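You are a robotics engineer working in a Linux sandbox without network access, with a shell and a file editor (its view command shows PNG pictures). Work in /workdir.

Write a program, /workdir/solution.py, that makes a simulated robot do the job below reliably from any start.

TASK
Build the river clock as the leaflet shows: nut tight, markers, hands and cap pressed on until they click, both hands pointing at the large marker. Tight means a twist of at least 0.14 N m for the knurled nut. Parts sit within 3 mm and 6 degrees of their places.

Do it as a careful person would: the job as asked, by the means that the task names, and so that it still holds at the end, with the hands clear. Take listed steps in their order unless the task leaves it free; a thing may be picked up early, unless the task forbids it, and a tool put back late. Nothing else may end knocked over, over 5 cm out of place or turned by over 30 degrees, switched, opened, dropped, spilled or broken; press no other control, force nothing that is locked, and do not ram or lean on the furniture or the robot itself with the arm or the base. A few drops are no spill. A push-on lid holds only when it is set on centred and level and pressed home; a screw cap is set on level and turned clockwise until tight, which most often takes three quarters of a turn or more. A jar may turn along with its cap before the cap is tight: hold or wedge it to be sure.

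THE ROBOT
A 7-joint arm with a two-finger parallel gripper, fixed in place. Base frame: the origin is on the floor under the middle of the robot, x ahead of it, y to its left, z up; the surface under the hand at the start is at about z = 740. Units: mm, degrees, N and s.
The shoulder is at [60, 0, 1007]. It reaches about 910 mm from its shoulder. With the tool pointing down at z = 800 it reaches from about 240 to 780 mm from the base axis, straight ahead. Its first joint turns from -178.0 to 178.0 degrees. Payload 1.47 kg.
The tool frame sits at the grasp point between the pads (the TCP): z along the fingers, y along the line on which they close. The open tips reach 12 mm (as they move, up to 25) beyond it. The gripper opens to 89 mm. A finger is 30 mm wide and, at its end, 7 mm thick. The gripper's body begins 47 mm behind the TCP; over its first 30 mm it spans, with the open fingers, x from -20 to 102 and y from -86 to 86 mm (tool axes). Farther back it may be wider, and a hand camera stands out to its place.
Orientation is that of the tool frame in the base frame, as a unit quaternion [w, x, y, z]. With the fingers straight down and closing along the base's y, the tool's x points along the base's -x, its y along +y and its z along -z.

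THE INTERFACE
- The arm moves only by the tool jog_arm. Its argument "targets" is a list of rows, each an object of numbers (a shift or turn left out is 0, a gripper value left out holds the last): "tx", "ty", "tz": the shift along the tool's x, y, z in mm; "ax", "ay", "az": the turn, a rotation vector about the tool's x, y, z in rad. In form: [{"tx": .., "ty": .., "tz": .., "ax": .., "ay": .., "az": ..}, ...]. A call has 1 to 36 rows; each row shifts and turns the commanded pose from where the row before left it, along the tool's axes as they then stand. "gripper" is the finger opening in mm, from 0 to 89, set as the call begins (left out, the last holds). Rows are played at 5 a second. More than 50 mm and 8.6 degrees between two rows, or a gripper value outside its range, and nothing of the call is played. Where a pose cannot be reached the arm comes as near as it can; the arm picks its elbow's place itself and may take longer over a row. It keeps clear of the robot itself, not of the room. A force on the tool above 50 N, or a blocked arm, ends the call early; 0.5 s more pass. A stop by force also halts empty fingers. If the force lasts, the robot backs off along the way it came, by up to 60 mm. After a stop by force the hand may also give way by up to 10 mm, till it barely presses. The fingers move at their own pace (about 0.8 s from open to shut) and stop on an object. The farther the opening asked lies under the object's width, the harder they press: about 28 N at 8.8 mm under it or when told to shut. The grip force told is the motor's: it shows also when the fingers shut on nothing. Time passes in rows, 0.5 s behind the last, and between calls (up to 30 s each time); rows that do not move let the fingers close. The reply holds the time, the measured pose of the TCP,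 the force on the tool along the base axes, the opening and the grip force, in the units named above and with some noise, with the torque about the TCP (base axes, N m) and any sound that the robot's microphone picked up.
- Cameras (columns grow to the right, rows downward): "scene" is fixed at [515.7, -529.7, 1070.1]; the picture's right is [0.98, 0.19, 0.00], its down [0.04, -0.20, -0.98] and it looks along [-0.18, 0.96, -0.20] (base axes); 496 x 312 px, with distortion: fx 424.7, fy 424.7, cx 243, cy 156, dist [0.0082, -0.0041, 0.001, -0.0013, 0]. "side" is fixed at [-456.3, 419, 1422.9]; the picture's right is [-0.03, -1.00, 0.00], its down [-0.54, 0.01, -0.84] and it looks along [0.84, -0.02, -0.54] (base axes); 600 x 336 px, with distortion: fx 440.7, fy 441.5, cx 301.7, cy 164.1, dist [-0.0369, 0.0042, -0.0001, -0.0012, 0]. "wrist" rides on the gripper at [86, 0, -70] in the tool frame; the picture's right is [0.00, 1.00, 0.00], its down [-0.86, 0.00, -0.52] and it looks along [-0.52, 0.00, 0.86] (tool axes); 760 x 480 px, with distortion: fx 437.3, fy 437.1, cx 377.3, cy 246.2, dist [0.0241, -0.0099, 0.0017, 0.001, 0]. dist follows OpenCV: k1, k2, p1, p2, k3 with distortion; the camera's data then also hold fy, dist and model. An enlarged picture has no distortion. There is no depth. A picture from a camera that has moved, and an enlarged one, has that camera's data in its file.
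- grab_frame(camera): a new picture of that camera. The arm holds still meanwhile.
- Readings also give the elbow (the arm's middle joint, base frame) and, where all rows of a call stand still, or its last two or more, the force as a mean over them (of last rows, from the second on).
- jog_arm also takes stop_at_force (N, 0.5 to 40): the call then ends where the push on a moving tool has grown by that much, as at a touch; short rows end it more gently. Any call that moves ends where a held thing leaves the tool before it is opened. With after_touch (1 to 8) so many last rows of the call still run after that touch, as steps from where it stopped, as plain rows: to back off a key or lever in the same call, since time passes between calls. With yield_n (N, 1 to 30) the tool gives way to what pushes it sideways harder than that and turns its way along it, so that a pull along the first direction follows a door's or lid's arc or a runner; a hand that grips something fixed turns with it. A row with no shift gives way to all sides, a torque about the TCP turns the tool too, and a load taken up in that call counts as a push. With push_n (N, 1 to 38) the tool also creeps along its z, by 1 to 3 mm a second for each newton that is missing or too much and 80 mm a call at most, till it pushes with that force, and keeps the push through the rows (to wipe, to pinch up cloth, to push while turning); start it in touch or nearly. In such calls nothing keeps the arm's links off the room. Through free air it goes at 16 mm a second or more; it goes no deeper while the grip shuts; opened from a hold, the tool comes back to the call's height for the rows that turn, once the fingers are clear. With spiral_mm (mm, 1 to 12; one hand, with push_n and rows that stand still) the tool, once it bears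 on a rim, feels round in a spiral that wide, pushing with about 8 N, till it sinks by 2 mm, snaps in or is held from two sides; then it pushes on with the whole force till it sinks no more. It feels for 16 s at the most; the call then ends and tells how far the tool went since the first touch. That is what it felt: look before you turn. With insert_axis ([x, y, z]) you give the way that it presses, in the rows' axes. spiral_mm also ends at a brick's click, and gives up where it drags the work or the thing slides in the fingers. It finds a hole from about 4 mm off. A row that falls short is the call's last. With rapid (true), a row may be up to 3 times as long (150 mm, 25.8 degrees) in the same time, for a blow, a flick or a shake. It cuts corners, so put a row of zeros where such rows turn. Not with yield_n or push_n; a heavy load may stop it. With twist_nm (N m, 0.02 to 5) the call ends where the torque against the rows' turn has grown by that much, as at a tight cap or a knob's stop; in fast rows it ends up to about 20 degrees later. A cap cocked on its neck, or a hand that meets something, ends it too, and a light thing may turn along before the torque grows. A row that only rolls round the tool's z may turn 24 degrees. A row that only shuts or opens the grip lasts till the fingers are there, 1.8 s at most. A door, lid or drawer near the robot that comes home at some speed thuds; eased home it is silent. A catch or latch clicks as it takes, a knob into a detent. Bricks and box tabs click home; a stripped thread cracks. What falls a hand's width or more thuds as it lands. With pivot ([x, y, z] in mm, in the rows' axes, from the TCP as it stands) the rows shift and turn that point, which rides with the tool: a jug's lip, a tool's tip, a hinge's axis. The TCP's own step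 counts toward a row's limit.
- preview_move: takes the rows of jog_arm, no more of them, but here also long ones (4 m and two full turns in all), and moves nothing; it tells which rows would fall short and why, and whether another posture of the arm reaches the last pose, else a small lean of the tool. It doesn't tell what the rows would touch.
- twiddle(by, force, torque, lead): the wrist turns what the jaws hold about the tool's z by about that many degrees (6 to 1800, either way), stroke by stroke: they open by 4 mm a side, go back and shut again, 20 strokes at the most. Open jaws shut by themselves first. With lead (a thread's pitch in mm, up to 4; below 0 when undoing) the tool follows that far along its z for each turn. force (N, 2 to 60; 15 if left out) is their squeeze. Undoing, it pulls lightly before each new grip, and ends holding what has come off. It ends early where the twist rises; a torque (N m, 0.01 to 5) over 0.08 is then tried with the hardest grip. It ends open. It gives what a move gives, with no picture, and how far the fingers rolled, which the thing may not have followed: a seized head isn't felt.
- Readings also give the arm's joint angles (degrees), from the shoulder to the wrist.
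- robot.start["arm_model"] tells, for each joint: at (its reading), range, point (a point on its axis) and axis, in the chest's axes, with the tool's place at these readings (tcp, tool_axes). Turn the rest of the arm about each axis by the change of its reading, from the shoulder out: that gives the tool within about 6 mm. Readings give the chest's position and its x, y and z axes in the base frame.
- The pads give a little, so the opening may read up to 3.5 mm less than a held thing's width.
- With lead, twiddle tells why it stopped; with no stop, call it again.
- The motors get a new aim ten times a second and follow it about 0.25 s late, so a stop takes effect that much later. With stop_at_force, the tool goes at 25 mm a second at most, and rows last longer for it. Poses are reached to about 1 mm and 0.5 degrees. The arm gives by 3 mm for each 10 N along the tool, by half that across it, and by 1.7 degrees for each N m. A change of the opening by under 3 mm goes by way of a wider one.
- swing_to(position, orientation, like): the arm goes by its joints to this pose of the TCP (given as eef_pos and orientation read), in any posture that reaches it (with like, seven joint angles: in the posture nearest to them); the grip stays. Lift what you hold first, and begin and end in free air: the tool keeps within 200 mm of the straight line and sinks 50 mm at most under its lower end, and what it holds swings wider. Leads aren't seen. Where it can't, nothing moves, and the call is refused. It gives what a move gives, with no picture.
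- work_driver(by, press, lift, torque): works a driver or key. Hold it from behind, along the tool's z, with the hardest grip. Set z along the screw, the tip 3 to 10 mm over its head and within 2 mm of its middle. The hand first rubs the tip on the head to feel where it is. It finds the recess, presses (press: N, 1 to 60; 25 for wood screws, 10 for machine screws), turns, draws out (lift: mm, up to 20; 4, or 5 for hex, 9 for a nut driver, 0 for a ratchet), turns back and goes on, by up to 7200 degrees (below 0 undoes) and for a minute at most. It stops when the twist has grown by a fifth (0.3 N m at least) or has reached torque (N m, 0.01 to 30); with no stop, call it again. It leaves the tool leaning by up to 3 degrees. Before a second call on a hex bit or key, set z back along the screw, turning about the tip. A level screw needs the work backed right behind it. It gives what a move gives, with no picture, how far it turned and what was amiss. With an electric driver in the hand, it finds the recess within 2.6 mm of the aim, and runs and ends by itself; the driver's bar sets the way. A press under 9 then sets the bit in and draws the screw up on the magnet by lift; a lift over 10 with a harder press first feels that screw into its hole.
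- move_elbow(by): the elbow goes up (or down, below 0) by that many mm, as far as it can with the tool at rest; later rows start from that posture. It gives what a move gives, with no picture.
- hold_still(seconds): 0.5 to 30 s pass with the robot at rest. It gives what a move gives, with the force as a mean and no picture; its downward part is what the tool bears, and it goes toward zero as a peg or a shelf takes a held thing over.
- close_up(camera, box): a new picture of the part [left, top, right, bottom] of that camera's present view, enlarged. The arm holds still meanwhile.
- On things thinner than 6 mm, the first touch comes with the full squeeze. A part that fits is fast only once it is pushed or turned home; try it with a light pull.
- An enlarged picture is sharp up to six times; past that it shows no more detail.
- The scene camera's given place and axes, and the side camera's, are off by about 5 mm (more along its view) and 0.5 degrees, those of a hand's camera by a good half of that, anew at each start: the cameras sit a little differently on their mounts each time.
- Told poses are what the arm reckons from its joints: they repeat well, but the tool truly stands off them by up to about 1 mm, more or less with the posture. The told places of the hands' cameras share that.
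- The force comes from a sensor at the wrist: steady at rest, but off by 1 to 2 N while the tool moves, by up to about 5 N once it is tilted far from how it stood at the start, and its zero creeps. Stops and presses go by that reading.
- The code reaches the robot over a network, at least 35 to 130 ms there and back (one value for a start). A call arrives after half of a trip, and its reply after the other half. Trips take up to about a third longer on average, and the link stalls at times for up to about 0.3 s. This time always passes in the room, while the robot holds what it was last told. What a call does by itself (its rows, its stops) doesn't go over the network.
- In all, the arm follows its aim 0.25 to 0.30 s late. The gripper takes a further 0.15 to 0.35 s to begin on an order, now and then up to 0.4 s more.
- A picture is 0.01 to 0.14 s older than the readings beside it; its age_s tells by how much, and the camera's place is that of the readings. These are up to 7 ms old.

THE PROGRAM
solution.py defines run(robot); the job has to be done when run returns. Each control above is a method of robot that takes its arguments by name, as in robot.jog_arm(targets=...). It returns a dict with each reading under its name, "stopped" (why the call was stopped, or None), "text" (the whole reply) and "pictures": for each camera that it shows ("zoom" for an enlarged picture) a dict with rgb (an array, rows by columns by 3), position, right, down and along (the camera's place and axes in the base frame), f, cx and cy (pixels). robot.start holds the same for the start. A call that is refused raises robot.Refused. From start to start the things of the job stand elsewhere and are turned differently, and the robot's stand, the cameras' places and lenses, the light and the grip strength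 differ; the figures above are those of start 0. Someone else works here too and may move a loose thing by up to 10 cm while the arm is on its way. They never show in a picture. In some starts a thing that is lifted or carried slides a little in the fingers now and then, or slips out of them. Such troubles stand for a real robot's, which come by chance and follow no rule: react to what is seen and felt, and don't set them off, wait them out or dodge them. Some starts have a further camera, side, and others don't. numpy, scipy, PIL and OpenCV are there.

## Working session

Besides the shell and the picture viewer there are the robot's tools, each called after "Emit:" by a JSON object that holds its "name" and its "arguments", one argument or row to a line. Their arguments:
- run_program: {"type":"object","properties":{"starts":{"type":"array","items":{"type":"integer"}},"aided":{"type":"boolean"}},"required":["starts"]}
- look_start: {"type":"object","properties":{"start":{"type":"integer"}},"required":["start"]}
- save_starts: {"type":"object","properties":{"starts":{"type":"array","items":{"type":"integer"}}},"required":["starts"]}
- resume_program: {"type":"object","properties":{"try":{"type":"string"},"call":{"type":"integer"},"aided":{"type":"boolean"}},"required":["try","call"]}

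Start 0 reads:
time: 0.0
eef_pos: [425.8, 180.7, 1060.0]
orientation: [0.001, -0.001, 1.0, 0.0]
wrist_force: [0.0, 0.0, 0.0]
torque: [0.0, 0.0, 0.0]
grip_width: 88.7
grip_force: 0.0
joint angles: [78.2, -20.4, -43.7, 115.8, -14.2, 79.5, -141.1]
elbow: [81.8, -73.1, 1295.0]
chest position: [0.0, -0.1, 1007.0]
chest axes: [[1.0, 0.0, 0.0], [0.0, 1.0, 0.0], [0.0, 0.0, 1.0]]
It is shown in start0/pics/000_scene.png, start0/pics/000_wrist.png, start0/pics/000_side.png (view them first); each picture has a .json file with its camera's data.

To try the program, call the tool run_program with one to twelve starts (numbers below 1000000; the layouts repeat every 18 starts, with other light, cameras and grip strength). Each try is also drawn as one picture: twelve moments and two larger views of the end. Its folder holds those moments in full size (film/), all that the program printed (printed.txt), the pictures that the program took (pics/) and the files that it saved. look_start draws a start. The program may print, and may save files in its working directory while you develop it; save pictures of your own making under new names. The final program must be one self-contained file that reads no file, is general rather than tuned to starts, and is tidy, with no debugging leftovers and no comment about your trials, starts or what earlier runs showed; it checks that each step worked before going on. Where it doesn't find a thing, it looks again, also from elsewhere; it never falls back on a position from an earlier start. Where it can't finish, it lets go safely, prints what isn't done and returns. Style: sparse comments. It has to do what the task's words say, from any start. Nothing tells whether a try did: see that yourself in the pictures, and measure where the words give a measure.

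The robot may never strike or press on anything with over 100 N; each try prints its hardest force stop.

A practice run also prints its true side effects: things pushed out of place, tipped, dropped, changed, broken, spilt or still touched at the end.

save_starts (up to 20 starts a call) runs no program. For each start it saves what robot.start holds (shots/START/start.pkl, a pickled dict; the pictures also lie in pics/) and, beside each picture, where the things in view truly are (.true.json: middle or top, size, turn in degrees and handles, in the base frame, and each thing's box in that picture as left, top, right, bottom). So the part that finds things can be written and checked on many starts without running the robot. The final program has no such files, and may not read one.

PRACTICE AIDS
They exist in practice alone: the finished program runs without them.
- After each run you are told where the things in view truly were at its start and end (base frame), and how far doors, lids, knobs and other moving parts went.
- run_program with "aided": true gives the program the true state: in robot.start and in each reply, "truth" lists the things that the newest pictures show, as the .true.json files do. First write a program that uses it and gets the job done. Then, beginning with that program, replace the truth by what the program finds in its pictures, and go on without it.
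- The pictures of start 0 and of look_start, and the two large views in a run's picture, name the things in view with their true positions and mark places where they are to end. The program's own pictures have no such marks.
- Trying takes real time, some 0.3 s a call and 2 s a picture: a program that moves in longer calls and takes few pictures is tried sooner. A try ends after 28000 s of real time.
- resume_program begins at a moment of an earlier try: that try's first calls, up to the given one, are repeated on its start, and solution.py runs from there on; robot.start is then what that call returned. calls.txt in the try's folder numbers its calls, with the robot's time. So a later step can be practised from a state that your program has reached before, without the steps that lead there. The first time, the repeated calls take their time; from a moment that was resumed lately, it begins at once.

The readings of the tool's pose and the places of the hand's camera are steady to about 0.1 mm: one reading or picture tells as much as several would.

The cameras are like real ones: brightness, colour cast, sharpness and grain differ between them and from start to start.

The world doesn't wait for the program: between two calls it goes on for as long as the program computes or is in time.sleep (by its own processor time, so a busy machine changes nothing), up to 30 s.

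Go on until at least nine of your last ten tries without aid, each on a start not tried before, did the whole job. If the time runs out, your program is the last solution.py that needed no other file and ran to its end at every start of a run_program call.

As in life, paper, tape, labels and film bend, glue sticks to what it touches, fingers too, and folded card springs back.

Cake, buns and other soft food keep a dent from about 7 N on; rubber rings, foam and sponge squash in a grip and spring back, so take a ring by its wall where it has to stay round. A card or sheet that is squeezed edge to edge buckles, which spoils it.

```bash
cd /workdir; ls -laR . | head -50; for f in start0/pics/*.json; do echo $f; cat $f; echo; done; nproc; free -g; python3 -c "import cv2, scipy, numpy; print(cv2.__version__, scipy.__version__, numpy.__version__)"
```

```text
.:
total 16
drwxr-xr-x  4 agent agent 4096 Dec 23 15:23 .
drwxr-xr-x 22 root  root  4096 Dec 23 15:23 ..
drwxr-xr-x  2 agent agent 4096 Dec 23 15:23 pics
drwxr-xr-x  3 agent agent 4096 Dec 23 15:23 start0

./pics:
total 8
drwxr-xr-x 2 agent agent 4096 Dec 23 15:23 .
drwxr-xr-x 4 agent agent 4096 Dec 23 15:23 ..

./start0:
total 12
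drwxr-xr-x 3 agent agent 4096 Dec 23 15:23 .
drwxr-xr-x 4 agent agent 4096 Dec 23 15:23 ..
drwxr-xr-x 2 agent agent 4096 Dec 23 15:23 pics

./start0/pics:
total 996
drwxr-xr-x 2 agent agent   4096 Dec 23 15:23 .
drwxr-xr-x 3 agent agent   4096 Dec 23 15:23 ..
-rw-r--r-- 1 agent agent    274 Jan  1  1970 000_scene.json
-rw-r--r-- 1 agent agent 252970 Jan  1  1970 000_scene.png
-rw-r--r-- 1 agent agent    278 Jan  1  1970 000_side.json
-rw-r--r-- 1 agent agent 276182 Jan  1  1970 000_side.png
-rw-r--r-- 1 agent agent    268 Jan  1  1970 000_wrist.json
-rw-r--r-- 1 agent agent 466002 Jan  1  1970 000_wrist.png
start0/pics/000_scene.json
{"position": [515.7, -529.7, 1070.1], "right": [0.9821, 0.1884, 0.0], "down": [0.0381, -0.1988, -0.9793], "along": [-0.1845, 0.9618, -0.2024], "f": 424.7, "cx": 243.0, "cy": 156.0, "fy": 424.7, "dist": [0.0082, -0.0041, 0.001, -0.0013, 0], "model": "radial", "age_s": 0.087}
start0/pics/000_side.json
{"position": [-456.3, 419.0, 1422.9], "right": [-0.0256, -0.9997, 0.0], "down": [-0.5402, 0.0139, -0.8414], "along": [0.8412, -0.0216, -0.5403], "f": 440.7, "cx": 301.7, "cy": 164.1, "fy": 441.5, "dist": [-0.0369, 0.0042, -0.0001, -0.0012, 0], "model": "radial", "age_s": 0.046}
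start0/pics/000_wrist.json
{"position": [339.2, 180.3, 1129.2], "right": [-0.0018, 1.0, 0.0012], "down": [0.8554, 0.001, 0.5181], "along": [0.5181, 0.002, -0.8554], "f": 437.3, "cx": 377.3, "cy": 246.2, "fy": 437.1, "dist": [0.0241, -0.0099, 0.0017, 0.001, 0], "model": "radial", "age_s": 0.047}
2
               total        used        free      shared  buff/cache   available
Mem:               3           0           3           0           0           3
Swap:              0           0           0
4.12.0 1.16.1 2.3.5
```

View /workdir/start0/pics/000_scene.png

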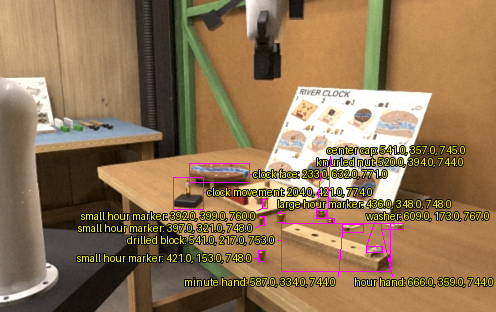

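View /workdir/start0/pics/000_wrist.png

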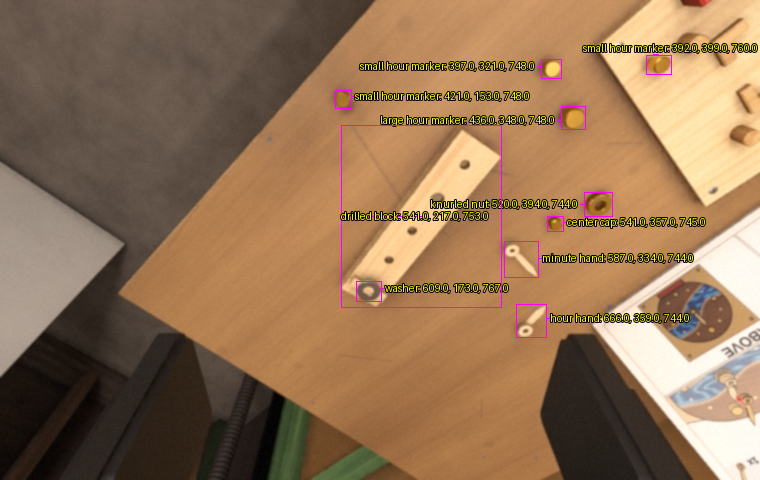

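View /workdir/start0/pics/000_side.png

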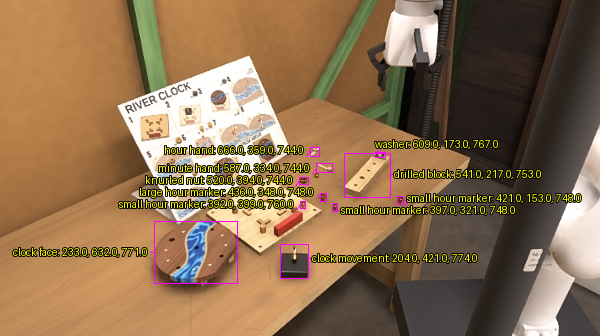

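Emit:
{"name": "save_starts", "arguments": {
  "starts": [0,1,2,3,4,5,6,7,8,9,10,11,12,13,14,15,16,17]
}}

```text
shots/0: start.pkl, pics/000_scene.true.json, pics/000_wrist.true.json, pics/000_side.true.json
shots/1: start.pkl, pics/000_scene.true.json, pics/000_wrist.true.json, pics/000_side.true.json
shots/2: start.pkl, pics/000_scene.true.json, pics/000_wrist.true.json, pics/000_side.true.json
shots/3: start.pkl, pics/000_scene.true.json, pics/000_wrist.true.json, pics/000_side.true.json
shots/4: start.pkl, pics/000_scene.true.json, pics/000_wrist.true.json, pics/000_side.true.json
shots/5: start.pkl, pics/000_scene.true.json, pics/000_wrist.true.json, pics/000_side.true.json
shots/6: start.pkl, pics/000_scene.true.json, pics/000_wrist.true.json, pics/000_side.true.json
shots/7: start.pkl, pics/000_scene.true.json, pics/000_wrist.true.json, pics/000_side.true.json
shots/8: start.pkl, pics/000_scene.true.json, pics/000_wrist.true.json, pics/000_side.true.json
shots/9: start.pkl, pics/000_scene.true.json, pics/000_wrist.true.json, pics/000_side.true.json
shots/10: start.pkl, pics/000_scene.true.json, pics/000_wrist.true.json, pics/000_side.true.json
shots/11: start.pkl, pics/000_scene.true.json, pics/000_wrist.true.json, pics/000_side.true.json
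shots/12: start.pkl, pics/000_scene.true.json, pics/000_wrist.true.json, pics/000_side.true.json
shots/13: start.pkl, pics/000_scene.true.json, pics/000_wrist.true.json, pics/000_side.true.json
shots/14: start.pkl, pics/000_scene.true.json, pics/000_wrist.true.json, pics/000_side.true.json
shots/15: start.pkl, pics/000_scene.true.json, pics/000_wrist.true.json, pics/000_side.true.json
shots/16: start.pkl, pics/000_scene.true.json, pics/000_wrist.true.json, pics/000_side.true.json
shots/17: start.pkl, pics/000_scene.true.json, pics/000_wrist.true.json, pics/000_side.true.json
```

```bash
cd /workdir; cat > solution.py <<'EOF'
import numpy as np
from PIL import Image
def run(robot):
    s = robot.start
    print({k: v for k, v in s.items() if k not in ('pictures',)})
    print(dir(robot))
    r = robot.close_up(camera='side', box=[110, 50, 300, 225])
    print(r['text'])
    r = robot.close_up(camera='scene', box=[255, 80, 440, 230])
    r = robot.close_up(camera='side', box=[140, 180, 330, 300])
    print({k: (v if k!='rgb' else v.shape) for k, v in r['pictures']['zoom'].items()})
EOF
```

```text
(no output)
```

Emit:
{"name": "run_program", "arguments": {
  "starts": [0],
  "aided": true
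}}

```text
start 0: the program ran to its end; ended at 1 s after 3 calls; force stops 0; side effects: none; picture: runs/002_start0/film.png
truly, at the start (base frame, mm): clock movement middle [204.0, 421.0, 774.0], turned 88.0 degrees; clock face middle [233.0, 632.0, 771.0], turned -24.0 degrees; washer middle [609.0, 173.0, 767.0], turned -123.0 degrees; large hour marker middle [436.0, 348.0, 748.0], turned -147.0 degrees; small hour marker middle [392.0, 399.0, 760.0], turned 54.0 degrees; small hour marker middle [397.0, 321.0, 748.0], turned -147.0 degrees; small hour marker middle [421.0, 153.0, 748.0], turned 34.0 degrees; knurled nut middle [520.0, 394.0, 744.0], turned -71.0 degrees; hour hand middle [666.0, 359.0, 744.0], turned 59.0 degrees; minute hand middle [587.0, 334.0, 744.0], turned -46.0 degrees; center cap middle [541.0, 357.0, 745.0], turned -52.0 degrees; drilled block middle [541.0, 217.0, 753.0], turned -33.0 degrees
truly, at the end (base frame, mm): clock movement middle [204.0, 421.0, 774.0], turned 88.0 degrees; clock face middle [233.0, 632.0, 771.0], turned -24.0 degrees; washer middle [609.0, 173.0, 767.0], turned -123.0 degrees; large hour marker middle [436.0, 348.0, 748.0], turned -147.0 degrees; small hour marker middle [392.0, 399.0, 760.0], turned 54.0 degrees; small hour marker middle [397.0, 321.0, 748.0], turned -147.0 degrees; small hour marker middle [421.0, 153.0, 748.0], turned 34.0 degrees; knurled nut middle [520.0, 394.0, 744.0], turned -71.0 degrees; hour hand middle [666.0, 359.0, 744.0], turned 59.0 degrees; minute hand middle [587.0, 334.0, 744.0], turned -46.0 degrees; center cap middle [541.0, 357.0, 745.0], turned -52.0 degrees; drilled block middle [541.0, 217.0, 753.0], turned -33.0 degrees
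 [752.0, 769.0]}, {'name': 'small hour marker', 'centre': [397.0, 321.0, 748.0], 'size': [12.0, 12.0, 17.0], 'yaw': -147.0, 'tilt': 0, 'foot_top_z': [740.0, 757.0]}, {'name': 'small hour marker', 'centre': [421.0, 153.0, 748.0], 'size': [12.0, 12.0, 17.0], 'yaw': 34.0, 'tilt': 0, 'foot_top_z': [740.0, 757.0]}, {'name': 'knurled nut', 'centre': [520.0, 394.0, 744.0], 'size': [22.0, 22.0, 9.0], 'yaw': -71.0, 'tilt': 0, 'foot_top_z': [740.0, 749.0]}, {'name': 'hour hand', 'centre': [666.0, 359.0, 744.0], 'size': [16.0, 46.0, 8.0], 'yaw': 59.0, 'tilt': 0, 'foot_top_z': [740.0, 748.0]}, {'name': 'minute hand', 'centre': [587.0, 334.0, 744.0], 'size': [14.0, 58.0, 8.0], 'yaw': -46.0, 'tilt': 0, 'foot_top_z': [740.0, 748.0]}, {'name': 'center cap', 'centre': [541.0, 357.0, 745.0], 'size': [12.0, 12.0, 10.0], 'yaw': -52.0, 'tilt': 0, 'foot_top_z': [740.0, 749.0]}, {'name': 'drilled block', 'centre': [541.0, 217.0, 753.0], 'size': [200.0, 44.0, 26.0], 'yaw': -33.0, 'tilt': 0, 'foot_top_z': [740.0, 766.0]}], 'arm_model': {'at': [78.22, -20.45, -43.75, 115.82, -14.22, 79.5, -141.12], 'range': [[-175.0, 175.0], [-116.0, 118.0], [-175.0, 175.0], [-3.0, 181.0], [-175.0, 175.0], [-95.0, 178.0], [-175.0, 175.0]], 'point': [[60.0, 0.0, 0.0], [60.0, 0.0, 0.0], [39.1, -100.2, 274.5], [81.9, -72.8, 287.8], [366.4, 132.7, 299.7], [366.4, 132.7, 299.7], [425.6, 180.6, 202.8]], 'axis': [[0.0, 0.0, 1.0], [-0.9789, 0.2041, 0.0], [-0.0713, -0.342, 0.937], [-0.575, 0.7817, 0.2415], [0.7647, 0.6184, -0.1809], [-0.6288, 0.7776, -0.0001], [0.0011, 0.0007, -1.0]], 'slides': [False, False, False, False, False, False, False], 'tcp': [425.7, 180.7, 53.0], 'tool_axes': [[-1.0, -0.0014, -0.0011], [-0.0015, 1.0, 0.0007], [0.0011, 0.0007, -1.0]]}}
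['Refused', '__class__', '__delattr__', '__dict__', '__dir__', '__doc__', '__eq__', '__firstlineno__', '__format__', '__ge__', '__getattr__', '__getattribute__', '__getstate__', '__gt__', '__hash__', '__init__', '__init_subclass__', '__le__', '__lt__', '__module__', '__ne__', '__new__', '__reduce__', '__reduce_ex__', '__repr__', '__setattr__', '__sizeof__', '__static_attributes__', '__str__', '__subclasshook__', '__weakref__', '_answer', '_n', 'start']
1.89 times; it has an f, cx and cy of its own
{'position': array([-456.3,  419. , 1422.9]), 'right': array([-0.0256, -0.9997,  0.    ]), 'down': array([-0.5402,  0.0139, -0.8414]), 'along': array([ 0.8412, -0.0216, -0.5403]), 'f': 1210.9, 'cx': 484.4, 'cy': -43.7, 'age_s': 0.051, 'rgb': (332, 600, 3)}
```

```bash
cd /workdir; ls -R runs | head -50; cat runs/002_start0/printed.txt | head -c 6000; cat runs/002_start0/calls.txt; cat shots/0/pics/000_side.true.json
```

```text
runs:
002_start0

runs/002_start0:
calls.txt
film
film.png
pics
printed.txt
solution.py

runs/002_start0/film:
00_0s.png
01_0s.png
02_0s.png
03_0s.png
04_0s.png
05_0s.png
06_1s.png
07_1s.png
08_1s.png
09_1s.png
10_1s.png
11_1s.png

runs/002_start0/pics:
000_scene.json
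000_scene.png
000_side.json
000_side.png
000_wrist.json
000_wrist.png
001_zoom.json
001_zoom.png
002_zoom.json
002_zoom.png
003_zoom.json
003_zoom.png
{'stopped': None, 'text': 'time: 0.0\neef_pos: [425.8, 180.7, 1060.0]\norientation: [0.001, -0.001, 1.0, 0.0]\nwrist_force: [0.0, 0.0, 0.0]\ntorque: [0.0, 0.0, 0.0]\ngrip_width: 88.7\ngrip_force: 0.0\njoint angles: [78.2, -20.4, -43.7, 115.8, -14.2, 79.5, -141.1]\nelbow: [81.8, -73.1, 1295.0]\nchest position: [0.0, -0.1, 1007.0]\nchest axes: [[1.0, 0.0, 0.0], [0.0, 1.0, 0.0], [0.0, 0.0, 1.0]]', 'time': 0.0, 'eef_pos': [425.8, 180.7, 1060.0], 'orientation': [0.001, -0.001, 1.0, 0.0], 'wrist_force': [0.0, 0.0, 0.0], 'torque': [0.0, 0.0, 0.0], 'grip_width': 88.7, 'grip_force': 0.0, 'joint angles': [78.2, -20.4, -43.7, 115.8, -14.2, 79.5, -141.1], 'elbow': [81.8, -73.1, 1295.0], 'chest position': [0.0, -0.1, 1007.0], 'chest axes': [[1.0, 0.0, 0.0], [0.0, 1.0, 0.0], [0.0, 0.0, 1.0]], 'truth': [{'name': 'clock movement', 'centre': [204.0, 421.0, 774.0], 'size': [56.0, 56.0, 68.0], 'yaw': 88.0, 'tilt': 0, 'foot_top_z': [740.0, 808.0]}, {'name': 'clock face', 'centre': [233.0, 632.0, 771.0], 'size': [170.0, 159.0, 14.0], 'yaw': -24.0, 'tilt': 0, 'foot_top_z': [764.0, 778.0]}, {'name': 'washer', 'centre': [609.0, 173.0, 767.0], 'size': [25.0, 25.0, 2.0], 'yaw': -123.0, 'tilt': 0, 'foot_top_z': [766.0, 768.0]}, {'name': 'large hour marker', 'centre': [436.0, 348.0, 748.0], 'size': [16.0, 16.0, 17.0], 'yaw': -147.0, 'tilt': 0, 'foot_top_z': [740.0, 757.0]}, {'name': 'small hour marker', 'centre': [392.0, 399.0, 760.0], 'size': [12.0, 12.0, 17.0], 'yaw': 54.0, 'tilt': 0, 'foot_top_z': [752.0, 769.0]}, {'name': 'small hour marker', 'centre': [397.0, 321.0, 748.0], 'size': [12.0, 12.0, 17.0], 'yaw': -147.0, 'tilt': 0, 'foot_top_z': [740.0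, 757.0]}, {'name': 'small hour marker', 'centre': [421.0, 153.0, 748.0], 'size': [12.0, 12.0, 17.0], 'yaw': 34.0, 'tilt': 0, 'foot_top_z': [740.0, 757.0]}, {'name': 'knurled nut', 'centre': [520.0, 394.0, 744.0], 'size': [22.0, 22.0, 9.0], 'yaw': -71.0, 'tilt': 0, 'foot_top_z': [740.0, 749.0]}, {'name': 'hour hand', 'centre': [666.0, 359.0, 744.0], 'size': [16.0, 46.0, 8.0], 'yaw': 59.0, 'tilt': 0, 'foot_top_z': [740.0, 748.0]}, {'name': 'minute hand', 'centre': [587.0, 334.0, 744.0], 'size': [14.0, 58.0, 8.0], 'yaw': -46.0, 'tilt': 0, 'foot_top_z': [740.0, 748.0]}, {'name': 'center cap', 'centre': [541.0, 357.0, 745.0], 'size': [12.0, 12.0, 10.0], 'yaw': -52.0, 'tilt': 0, 'foot_top_z': [740.0, 749.0]}, {'name': 'drilled block', 'centre': [541.0, 217.0, 753.0], 'size': [200.0, 44.0, 26.0], 'yaw': -33.0, 'tilt': 0, 'foot_top_z': [740.0, 766.0]}], 'arm_model': {'at': [78.22, -20.45, -43.75, 115.82, -14.22, 79.5, -141.12], 'range': [[-175.0, 175.0], [-116.0, 118.0], [-175.0, 175.0], [-3.0, 181.0], [-175.0, 175.0], [-95.0, 178.0], [-175.0, 175.0]], 'point': [[60.0, 0.0, 0.0], [60.0, 0.0, 0.0], [39.1, -100.2, 274.5], [81.9, -72.8, 287.8], [366.4, 132.7, 299.7], [366.4, 132.7, 299.7], [425.6, 180.6, 202.8]], 'axis': [[0.0, 0.0, 1.0], [-0.9789, 0.2041, 0.0], [-0.0713, -0.342, 0.937], [-0.575, 0.7817, 0.2415], [0.7647, 0.6184, -0.1809], [-0.6288, 0.7776, -0.0001], [0.0011, 0.0007, -1.0]], 'slides': [False, False, False, False, False, False, False], 'tcp': [425.7, 180.7, 53.0], 'tool_axes': [[-1.0, -0.0014, -0.0011], [-0.0015, 1.0, 0.0007], [0.0011, 0.0007, -1.0]]}}
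['Refused', '__class__', '__delattr__', '__dict__', '__dir__', '__doc__', '__eq__', '__firstlineno__', '__format__', '__ge__', '__getattr__', '__getattribute__', '__getstate__', '__gt__', '__hash__', '__init__', '__init_subclass__', '__le__', '__lt__', '__module__', '__ne__', '__new__', '__reduce__', '__reduce_ex__', '__repr__', '__setattr__', '__sizeof__', '__static_attributes__', '__str__', '__subclasshook__', '__weakref__', '_answer', '_n', 'start']
1.89 times; it has an f, cx and cy of its own
{'position': array([-456.3,  419. , 1422.9]), 'right': array([-0.0256, -0.9997,  0.    ]), 'down': array([-0.5402,  0.0139, -0.8414]), 'along': array([ 0.8412, -0.0216, -0.5403]), 'f': 1210.9, 'cx': 484.4, 'cy': -43.7, 'age_s': 0.051, 'rgb': (332, 600, 3)}
1 0.1 s close_up
2 0.3 s close_up
3 0.5 s close_up
{"time_s": 0.0, "things": [{"name": "clock movement", "centre": [204.0, 421.0, 774.0], "size": [56.0, 56.0, 68.0], "yaw": 88.0, "tilt": 0, "foot_top_z": [740.0, 808.0], "box": [280, 244, 308, 278]}, {"name": "clock face", "centre": [233.0, 632.0, 771.0], "size": [170.0, 159.0, 14.0], "yaw": -24.0, "tilt": 0, "foot_top_z": [764.0, 778.0], "box": [154, 221, 237, 283]}, {"name": "washer", "centre": [609.0, 173.0, 767.0], "size": [25.0, 25.0, 2.0], "yaw": -123.0, "tilt": 0, "foot_top_z": [766.0, 768.0], "box": [375, 152, 385, 157]}, {"name": "large hour marker", "centre": [436.0, 348.0, 748.0], "size": [16.0, 16.0, 17.0], "yaw": -147.0, "tilt": 0, "foot_top_z": [740.0, 757.0], "box": [320, 193, 326, 201]}, {"name": "small hour marker", "centre": [392.0, 399.0, 760.0], "size": [12.0, 12.0, 17.0], "yaw": 54.0, "tilt": 0, "foot_top_z": [752.0, 769.0], "box": [300, 201, 305, 208]}, {"name": "small hour marker", "centre": [397.0, 321.0, 748.0], "size": [12.0, 12.0, 17.0], "yaw": -147.0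, "tilt": 0, "foot_top_z": [740.0, 757.0], "box": [332, 203, 337, 211]}, {"name": "small hour marker", "centre": [421.0, 153.0, 748.0], "size": [12.0, 12.0, 17.0], "yaw": 34.0, "tilt": 0, "foot_top_z": [740.0, 757.0], "box": [397, 196, 403, 204]}, {"name": "knurled nut", "centre": [520.0, 394.0, 744.0], "size": [22.0, 22.0, 9.0], "yaw": -71.0, "tilt": 0, "foot_top_z": [740.0, 749.0], "box": [299, 177, 308, 184]}, {"name": "hour hand", "centre": [666.0, 359.0, 744.0], "size": [16.0, 46.0, 8.0], "yaw": 59.0, "tilt": 0, "foot_top_z": [740.0, 748.0], "box": [310, 147, 319, 156]}, {"name": "minute hand", "centre": [587.0, 334.0, 744.0], "size": [14.0, 58.0, 8.0], "yaw": -46.0, "tilt": 0, "foot_top_z": [740.0, 748.0], "box": [316, 163, 332, 172]}, {"name": "center cap", "centre": [541.0, 357.0, 745.0], "size": [12.0, 12.0, 10.0], "yaw": -52.0, "tilt": 0, "foot_top_z": [740.0, 749.0]}, {"name": "drilled block", "centre": [541.0, 217.0, 753.0], "size": [200.0, 44.0, 26.0], "yaw": -33.0, "tilt": 0, "foot_top_z": [740.0, 766.0], "box": [344, 153, 390, 197]}]}
```

View /workdir/runs/002_start0/pics/001_zoom.png

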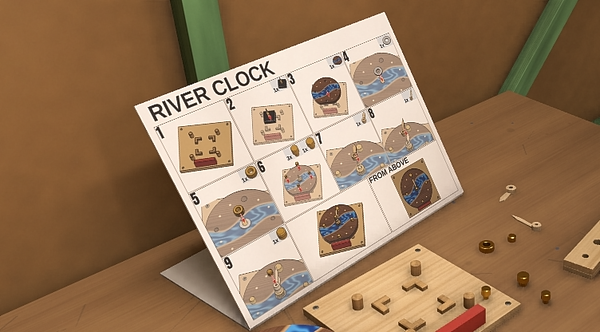

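View /workdir/runs/002_start0/pics/002_zoom.png

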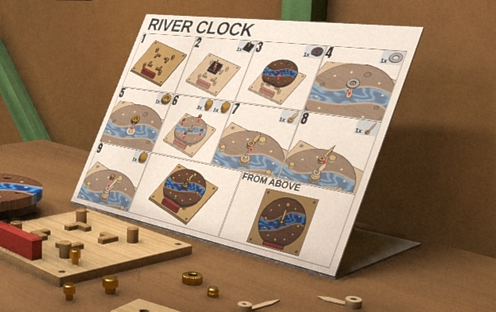

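View /workdir/runs/002_start0/pics/003_zoom.png

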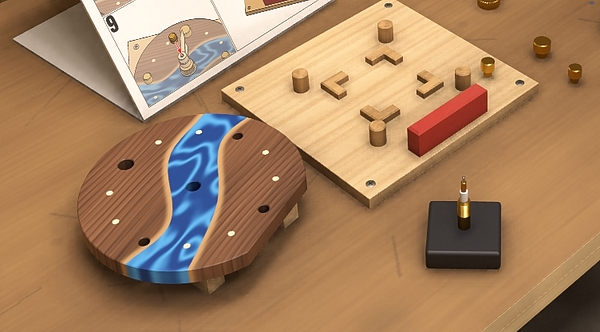

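```bash
cd /workdir; cat > solution.py <<'EOF'
import numpy as np
def run(robot):
    for box in ([280, 92, 362, 144], [345, 92, 427, 144], [268, 122, 350, 174], [338, 126, 420, 178], [258,150,340,202], [320,160,402,212],
                [170,155,252,207],[200,180,282,232],[245,195,327,247],[310,200,410,262]):
        robot.close_up(camera='scene', box=box)
    for box in ([150, 215, 250, 290], [225, 185, 325, 255], [270, 235, 320, 285]):
        robot.close_up(camera='side', box=box)
EOF
cat > mont.py <<'EOF'
import sys, cv2, numpy as np
def mont(files, cols, out, scale=1.0):
    ims=[cv2.imread(f) for f in files]
    ims=[cv2.resize(i,None,fx=scale,fy=scale,interpolation=cv2.INTER_CUBIC if scale>1 else cv2.INTER_AREA) for i in ims]
    h=max(i.shape[0] for i in ims); w=max(i.shape[1] for i in ims)
    rows=(len(ims)+cols-1)//cols
    M=np.zeros((rows*h,cols*w,3),np.uint8)
    for k,i in enumerate(ims):
        M[(k//cols)*h:(k//cols)*h+i.shape[0],(k%cols)*w:(k%cols)*w+i.shape[1]]=i
    cv2.imwrite(out,M)
if __name__=='__main__':
    mont(sys.argv[4:],int(sys.argv[2]),sys.argv[1],float(sys.argv[3]))
EOF
python3 - <<'EOF'
import json,glob,pickle
for s in range(18):
    d={}
    st=pickle.load(open(f'/workdir/shots/{s}/start.pkl','rb'))
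    for f in glob.glob(f'/workdir/shots/{s}/pics/*.true.json'):
        for t in json.load(open(f))['things']:
            d[(t['name'],tuple(t['centre']))]=t
    print(s, st['eef_pos'], st['orientation'], list(st['pictures']), st['chest position'])
    print('   '+'; '.join(f"{t['name'].replace('hour marker','m').replace('clock ','')} {int(t['centre'][0])},{int(t['centre'][1])},{int(t['foot_top_z'][0])} y{int(t['yaw'])}"+(f" T{t['tilt']}" if t['tilt'] else '') for t in d.values()))
EOF
```

```text
0 [425.8, 180.7, 1060.0] [0.001, -0.001, 1.0, 0.0] ['scene', 'wrist', 'side'] [0.0, -0.1, 1007.0]
   movement 204,421,740 y88; face 233,632,764 y-24; washer 609,173,766 y-123; large m 436,348,740 y-147; small m 392,399,752 y54; small m 397,321,740 y-147; small m 421,153,740 y34; knurled nut 520,394,740 y-71; hour hand 666,359,740 y59; minute hand 587,334,740 y-46; center cap 541,357,740 y-52; drilled block 541,217,740 y-33
1 [314.6, 408.2, 1039.7] [0.0, 0.001, 1.0, 0.001] ['scene', 'wrist', 'side'] [0.2, -0.2, 1007.1]
   movement 621,-61,740 y46; face 178,497,764 y-39; washer 548,34,766 y-138; large m 340,119,740 y1; small m 307,195,740 y-53; small m 447,9,740 y76; small m 523,62,750 y-138; knurled nut 488,205,740 y0; hour hand 549,147,740 y-84; minute hand 699,263,740 y-48; center cap 578,225,740 y81; drying rest 174,493,740 y-51; leaflet 582,502,740 y-42
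2 [459.7, -53.2, 1014.4] [0.0, -0.001, 1.0, 0.001] ['scene', 'wrist', 'side'] [-0.1, -0.0, 1007.0]
   movement 682,228,740 y-141; face 344,473,764 y-45; washer 670,-24,766 y-133; large m 507,58,740 y108; small m 566,204,740 y179; small m 685,28,740 y19; small m 757,151,740 y22; knurled nut 609,174,740 y-84; hour hand 723,170,740 y-31; minute hand 810,90,740 y-7; center cap 655,85,740 y-156; drilled block 611,31,740 y-43
3 [370.2, 127.7, 1051.6] [0.0, -0.001, 1.0, 0.002] ['scene', 'wrist', 'side'] [0.2, -0.1, 1007.1]
   movement 739,33,740 y-40; face 340,561,764 y-6; washer 651,70,766 y-135; large m 483,191,740 y19; small m 459,162,740 y14; small m 552,237,740 y-169; small m 481,130,740 y25; knurled nut 609,271,740 y175; hour hand 651,155,740 y9; minute hand 714,231,740 y5; center cap 674,288,740 y116; drilled block 594,127,740 y-45
4 [411.5, -211.7, 1056.4] [0.0, 0.0, 1.0, 0.0] ['scene', 'wrist', 'side'] [-0.0, -0.0, 1007.0]
   movement 742,317,740 y-50; face 444,517,764 y-29; washer 722,70,766 y-135; large m 639,153,750 y-135; small m 522,150,740 y9; small m 664,1,740 y164; small m 585,62,740 y106; knurled nut 491,228,740 y-123; hour hand 758,145,740 y-97; minute hand 826,233,740 y-53; center cap 673,266,740 y-148
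5 [178.5, 365.9, 1067.4] [0.0, 0.0, 1.0, 0.0] ['scene', 'wrist', 'side'] [0.0, -0.3, 1007.0]
   movement 533,342,740 y-87; face 169,555,764 y-71; washer 545,105,766 y-135; large m 412,265,740 y-46; small m 339,160,740 y-45; small m 491,39,740 y-63; small m 379,143,740 y-68; knurled nut 359,221,740 y28; hour hand 575,287,740 y-53; minute hand 684,237,740 y-14; center cap 491,272,740 y-123; drying rest 164,553,740 y-83
6 [445.3, 125.2, 1036.7] [0.001, 0.0, 1.0, 0.0] ['scene', 'wrist', 'side'] [0.0, -0.1, 1006.9]
   movement 532,261,740 y167; face 196,541,764 y-55; washer 545,35,766 y-135; large m 374,110,740 y80; small m 296,236,740 y80; small m 545,108,740 y166; small m 403,38,740 y25; knurled nut 463,229,740 y-131; hour hand 592,186,740 y-36; minute hand 628,121,740 y-18; center cap 486,173,740 y-70; drilled block 488,92,740 y-45; leaflet 608,436,740 y-51
7 [497.3, -12.9, 1086.8] [0.0, -0.001, 1.0, 0.0] ['scene', 'wrist', 'side'] [-0.1, 0.1, 1007.0]
   movement 707,228,740 y-159; face 260,363,764 y-25; washer 533,-4,766 y-150; large m 618,170,740 y-28; small m 548,134,740 y63; small m 620,90,740 y-125; small m 698,134,740 y123; knurled nut 608,253,740 y7; hour hand 774,335,740 y0; minute hand 686,59,740 y-23; center cap 634,133,740 y-32; drilled block 493,67,740 y-60
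8 [113.0, 340.2, 1063.0] [0.0, 0.0, 1.0, -0.002] ['scene', 'wrist', 'side'] [-0.0, -0.0, 1007.0]
   movement 531,315,740 y10; face 125,541,764 y-54; washer 510,70,766 y-135; large m 426,154,750 y-135; small m 277,280,740 y121; small m 540,227,740 y116; small m 385,148,740 y144; knurled nut 428,265,740 y-34; hour hand 698,330,740 y5; minute hand 640,294,740 y-16; center cap 316,177,740 y-78; drying rest 120,538,740 y-66
9 [474.3, 238.7, 1013.9] [0.0, 0.0, 1.0, 0.0] ['scene', 'wrist', 'side'] [-0.0, -0.1, 1007.0]
   movement 690,62,740 y-78; face 221,460,764 y-47; washer 502,57,766 y-140; large m 475,180,740 y-128 T180; small m 390,56,740 y145; small m 557,32,740 y-66; small m 527,-24,740 y-13; knurled nut 466,225,740 y-175; hour hand 562,242,740 y110; minute hand 656,213,740 y4; center cap 497,182,740 y-138; drilled block 450,118,740 y-50; leaflet 599,477,740 y-47; drying rest 217,456,740 y-59
10 [359.9, 369.8, 1003.5] [-0.002, 0.002, 1.0, 0.0] ['scene', 'wrist', 'side'] [0.0, 0.1, 1007.0]
   movement 434,197,740 y126; face 348,566,764 y-60; washer 653,49,766 y-139; large m 645,168,740 y-2; small m 460,126,740 y139; small m 732,113,740 y110; small m 557,80,740 y-132; knurled nut 608,196,740 y152; hour hand 687,199,740 y-79; minute hand 835,172,740 y-26; center cap 715,272,740 y26; drying rest 343,563,740 y-72; leaflet 699,527,740 y-47; drilled block 600,110,740 y-49
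11 [380.9, 89.6, 1098.1] [-0.001, 0.001, 1.0, 0.001] ['scene', 'wrist', 'side'] [-0.0, 0.0, 1007.0]
   movement 643,101,740 y128; face 278,497,764 y-27; washer 600,44,766 y-136; large m 447,82,740 y-163; small m 455,198,740 y98; small m 585,-10,740 y-163; small m 517,41,740 y18; knurled nut 555,241,740 y-118; hour hand 628,253,740 y24; minute hand 759,242,740 y-52; center cap 542,302,740 y145; drilled block 543,102,740 y-46
12 [319.9, 399.8, 1017.8] [0.0, 0.0, 1.0, 0.0] ['scene', 'wrist', 'side'] [0.1, -0.0, 1006.9]
   movement 627,208,740 y-35; face 234,389,764 y-23; washer 616,35,766 y-135; large m 421,139,740 y139; small m 578,153,740 y-155; small m 528,4,740 y161; small m 693,-8,740 y-109; knurled nut 446,182,740 y53; hour hand 684,169,740 y-56; minute hand 727,231,740 y1; center cap 620,121,740 y10; drying rest 231,384,740 y-35; leaflet 622,511,740 y-38
13 [253.9, 302.0, 1062.2] [-0.001, 0.0, 1.0, 0.001] ['scene', 'wrist', 'side'] [-0.0, 0.0, 1007.0]
   movement 785,99,740 y-24; face 227,562,764 y-10; washer 598,105,766 y-138; large m 606,290,740 y17; small m 515,283,740 y141; small m 593,199,740 y-62; small m 506,108,740 y97; knurled nut 548,313,740 y-139; hour hand 572,243,740 y-60; minute hand 682,140,740 y-62; center cap 611,335,740 y150; drying rest 226,556,740 y-22; drilled block 544,165,740 y-48
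14 [441.5, 283.4, 1090.1] [0.0, -0.001, 1.0, 0.0] ['scene', 'wrist', 'side'] [-0.0, 0.2, 1007.2]
   movement 499,338,740 y114; face 178,566,764 y-15; washer 392,68,766 y-133; large m 401,334,740 y-143; small m 374,300,740 y-76; small m 335,121,750 y-133; small m 392,216,740 y99; knurled nut 339,256,740 y-32; hour hand 637,366,740 y29; minute hand 592,309,740 y-70; center cap 488,261,740 y-142; drilled block 333,123,740 y-43; leaflet 491,600,740 y-46
15 [424.5, 8.1, 1026.5] [0.0, -0.001, 1.0, -0.001] ['scene', 'wrist', 'side'] [0.0, -0.1, 1007.2]
   movement 645,-50,740 y-121; face 256,428,764 y-43; washer 581,-1,766 y-135; large m 380,111,740 y-169; small m 313,182,740 y-17; small m 474,40,739 y-46 T90; small m 579,241,740 y-27; knurled nut 520,188,740 y159; hour hand 653,294,740 y-21; minute hand 677,64,740 y-58; center cap 554,273,740 y-173; drilled block 523,57,740 y-45
16 [213.2, 462.8, 1011.7] [0.0, 0.0, 1.0, 0.0] ['scene', 'wrist', 'side'] [-0.0, -0.0, 1006.9]
   movement 645,103,740 y37; face 313,674,764 y-25; washer 616,176,766 y-135; large m 532,260,750 y-135; small m 426,287,740 y-16; small m 701,231,740 y-62; small m 466,254,740 y88; knurled nut 639,398,740 y148; hour hand 650,326,740 y-84; minute hand 753,403,740 y-16; center cap 532,343,740 y-136; drying rest 310,669,740 y-37
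17 [252.5, 278.5, 1018.4] [0.0, 0.0, 1.0, 0.0] ['scene', 'wrist', 'side'] [-0.1, 0.0, 1007.0]
   movement 303,197,740 y-124; face 196,524,764 y-18; washer 510,70,766 y-135; large m 522,183,740 y-93; small m 438,232,740 y-31; small m 608,99,740 y157; small m 539,125,740 y-178; knurled nut 474,299,740 y-60; hour hand 591,222,740 y-146; minute hand 641,189,740 y-36; center cap 489,238,740 y29; drying rest 195,518,740 y-30; drilled block 453,127,740 y-45; leaflet 559,522,740 y-48
```

Emit:
{"name": "run_program", "arguments": {
  "starts": [0],
  "aided": true
}}

```text
start 0: the program ran to its end; ended at 2 s after 13 calls; force stops 0; side effects: none; picture: runs/003_start0/film.png
truly, at the start (base frame, mm): clock movement middle [204.0, 421.0, 774.0], turned 88.0 degrees; clock face middle [233.0, 632.0, 771.0], turned -24.0 degrees; washer middle [609.0, 173.0, 767.0], turned -123.0 degrees; large hour marker middle [436.0, 348.0, 748.0], turned -147.0 degrees; small hour marker middle [392.0, 399.0, 760.0], turned 54.0 degrees; small hour marker middle [397.0, 321.0, 748.0], turned -147.0 degrees; small hour marker middle [421.0, 153.0, 748.0], turned 34.0 degrees; knurled nut middle [520.0, 394.0, 744.0], turned -71.0 degrees; hour hand middle [666.0, 359.0, 744.0], turned 59.0 degrees; minute hand middle [587.0, 334.0, 744.0], turned -46.0 degrees; center cap middle [541.0, 357.0, 745.0], turned -52.0 degrees; drilled block middle [541.0, 217.0, 753.0], turned -33.0 degrees
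truly, at the end (base frame, mm): clock movement middle [204.0, 421.0, 774.0], turned 88.0 degrees; clock face middle [233.0, 632.0, 771.0], turned -24.0 degrees; washer middle [609.0, 173.0, 767.0], turned -123.0 degrees; large hour marker middle [436.0, 348.0, 748.0], turned -147.0 degrees; small hour marker middle [392.0, 399.0, 760.0], turned 54.0 degrees; small hour marker middle [397.0, 321.0, 748.0], turned -147.0 degrees; small hour marker middle [421.0, 153.0, 748.0], turned 34.0 degrees; knurled nut middle [520.0, 394.0, 744.0], turned -71.0 degrees; hour hand middle [666.0, 359.0, 744.0], turned 59.0 degrees; minute hand middle [587.0, 334.0, 744.0], turned -46.0 degrees; center cap middle [541.0, 357.0, 745.0], turned -52.0 degrees; drilled block middle [541.0, 217.0, 753.0], turned -33.0 degrees
```

```bash
cd /workdir; P=runs/003_start0/pics; python3 mont.py m1.png 2 1.5 $P/00[1-4]_zoom.png; python3 mont.py m2.png 2 1.5 $P/00[5-6]_zoom.png $P/009_zoom.png $P/010_zoom.png;  python3 mont.py m3.png 2 1.3 $P/00[7-8]_zoom.png $P/01[1-3]_zoom.png
```

```text
(no output)
```

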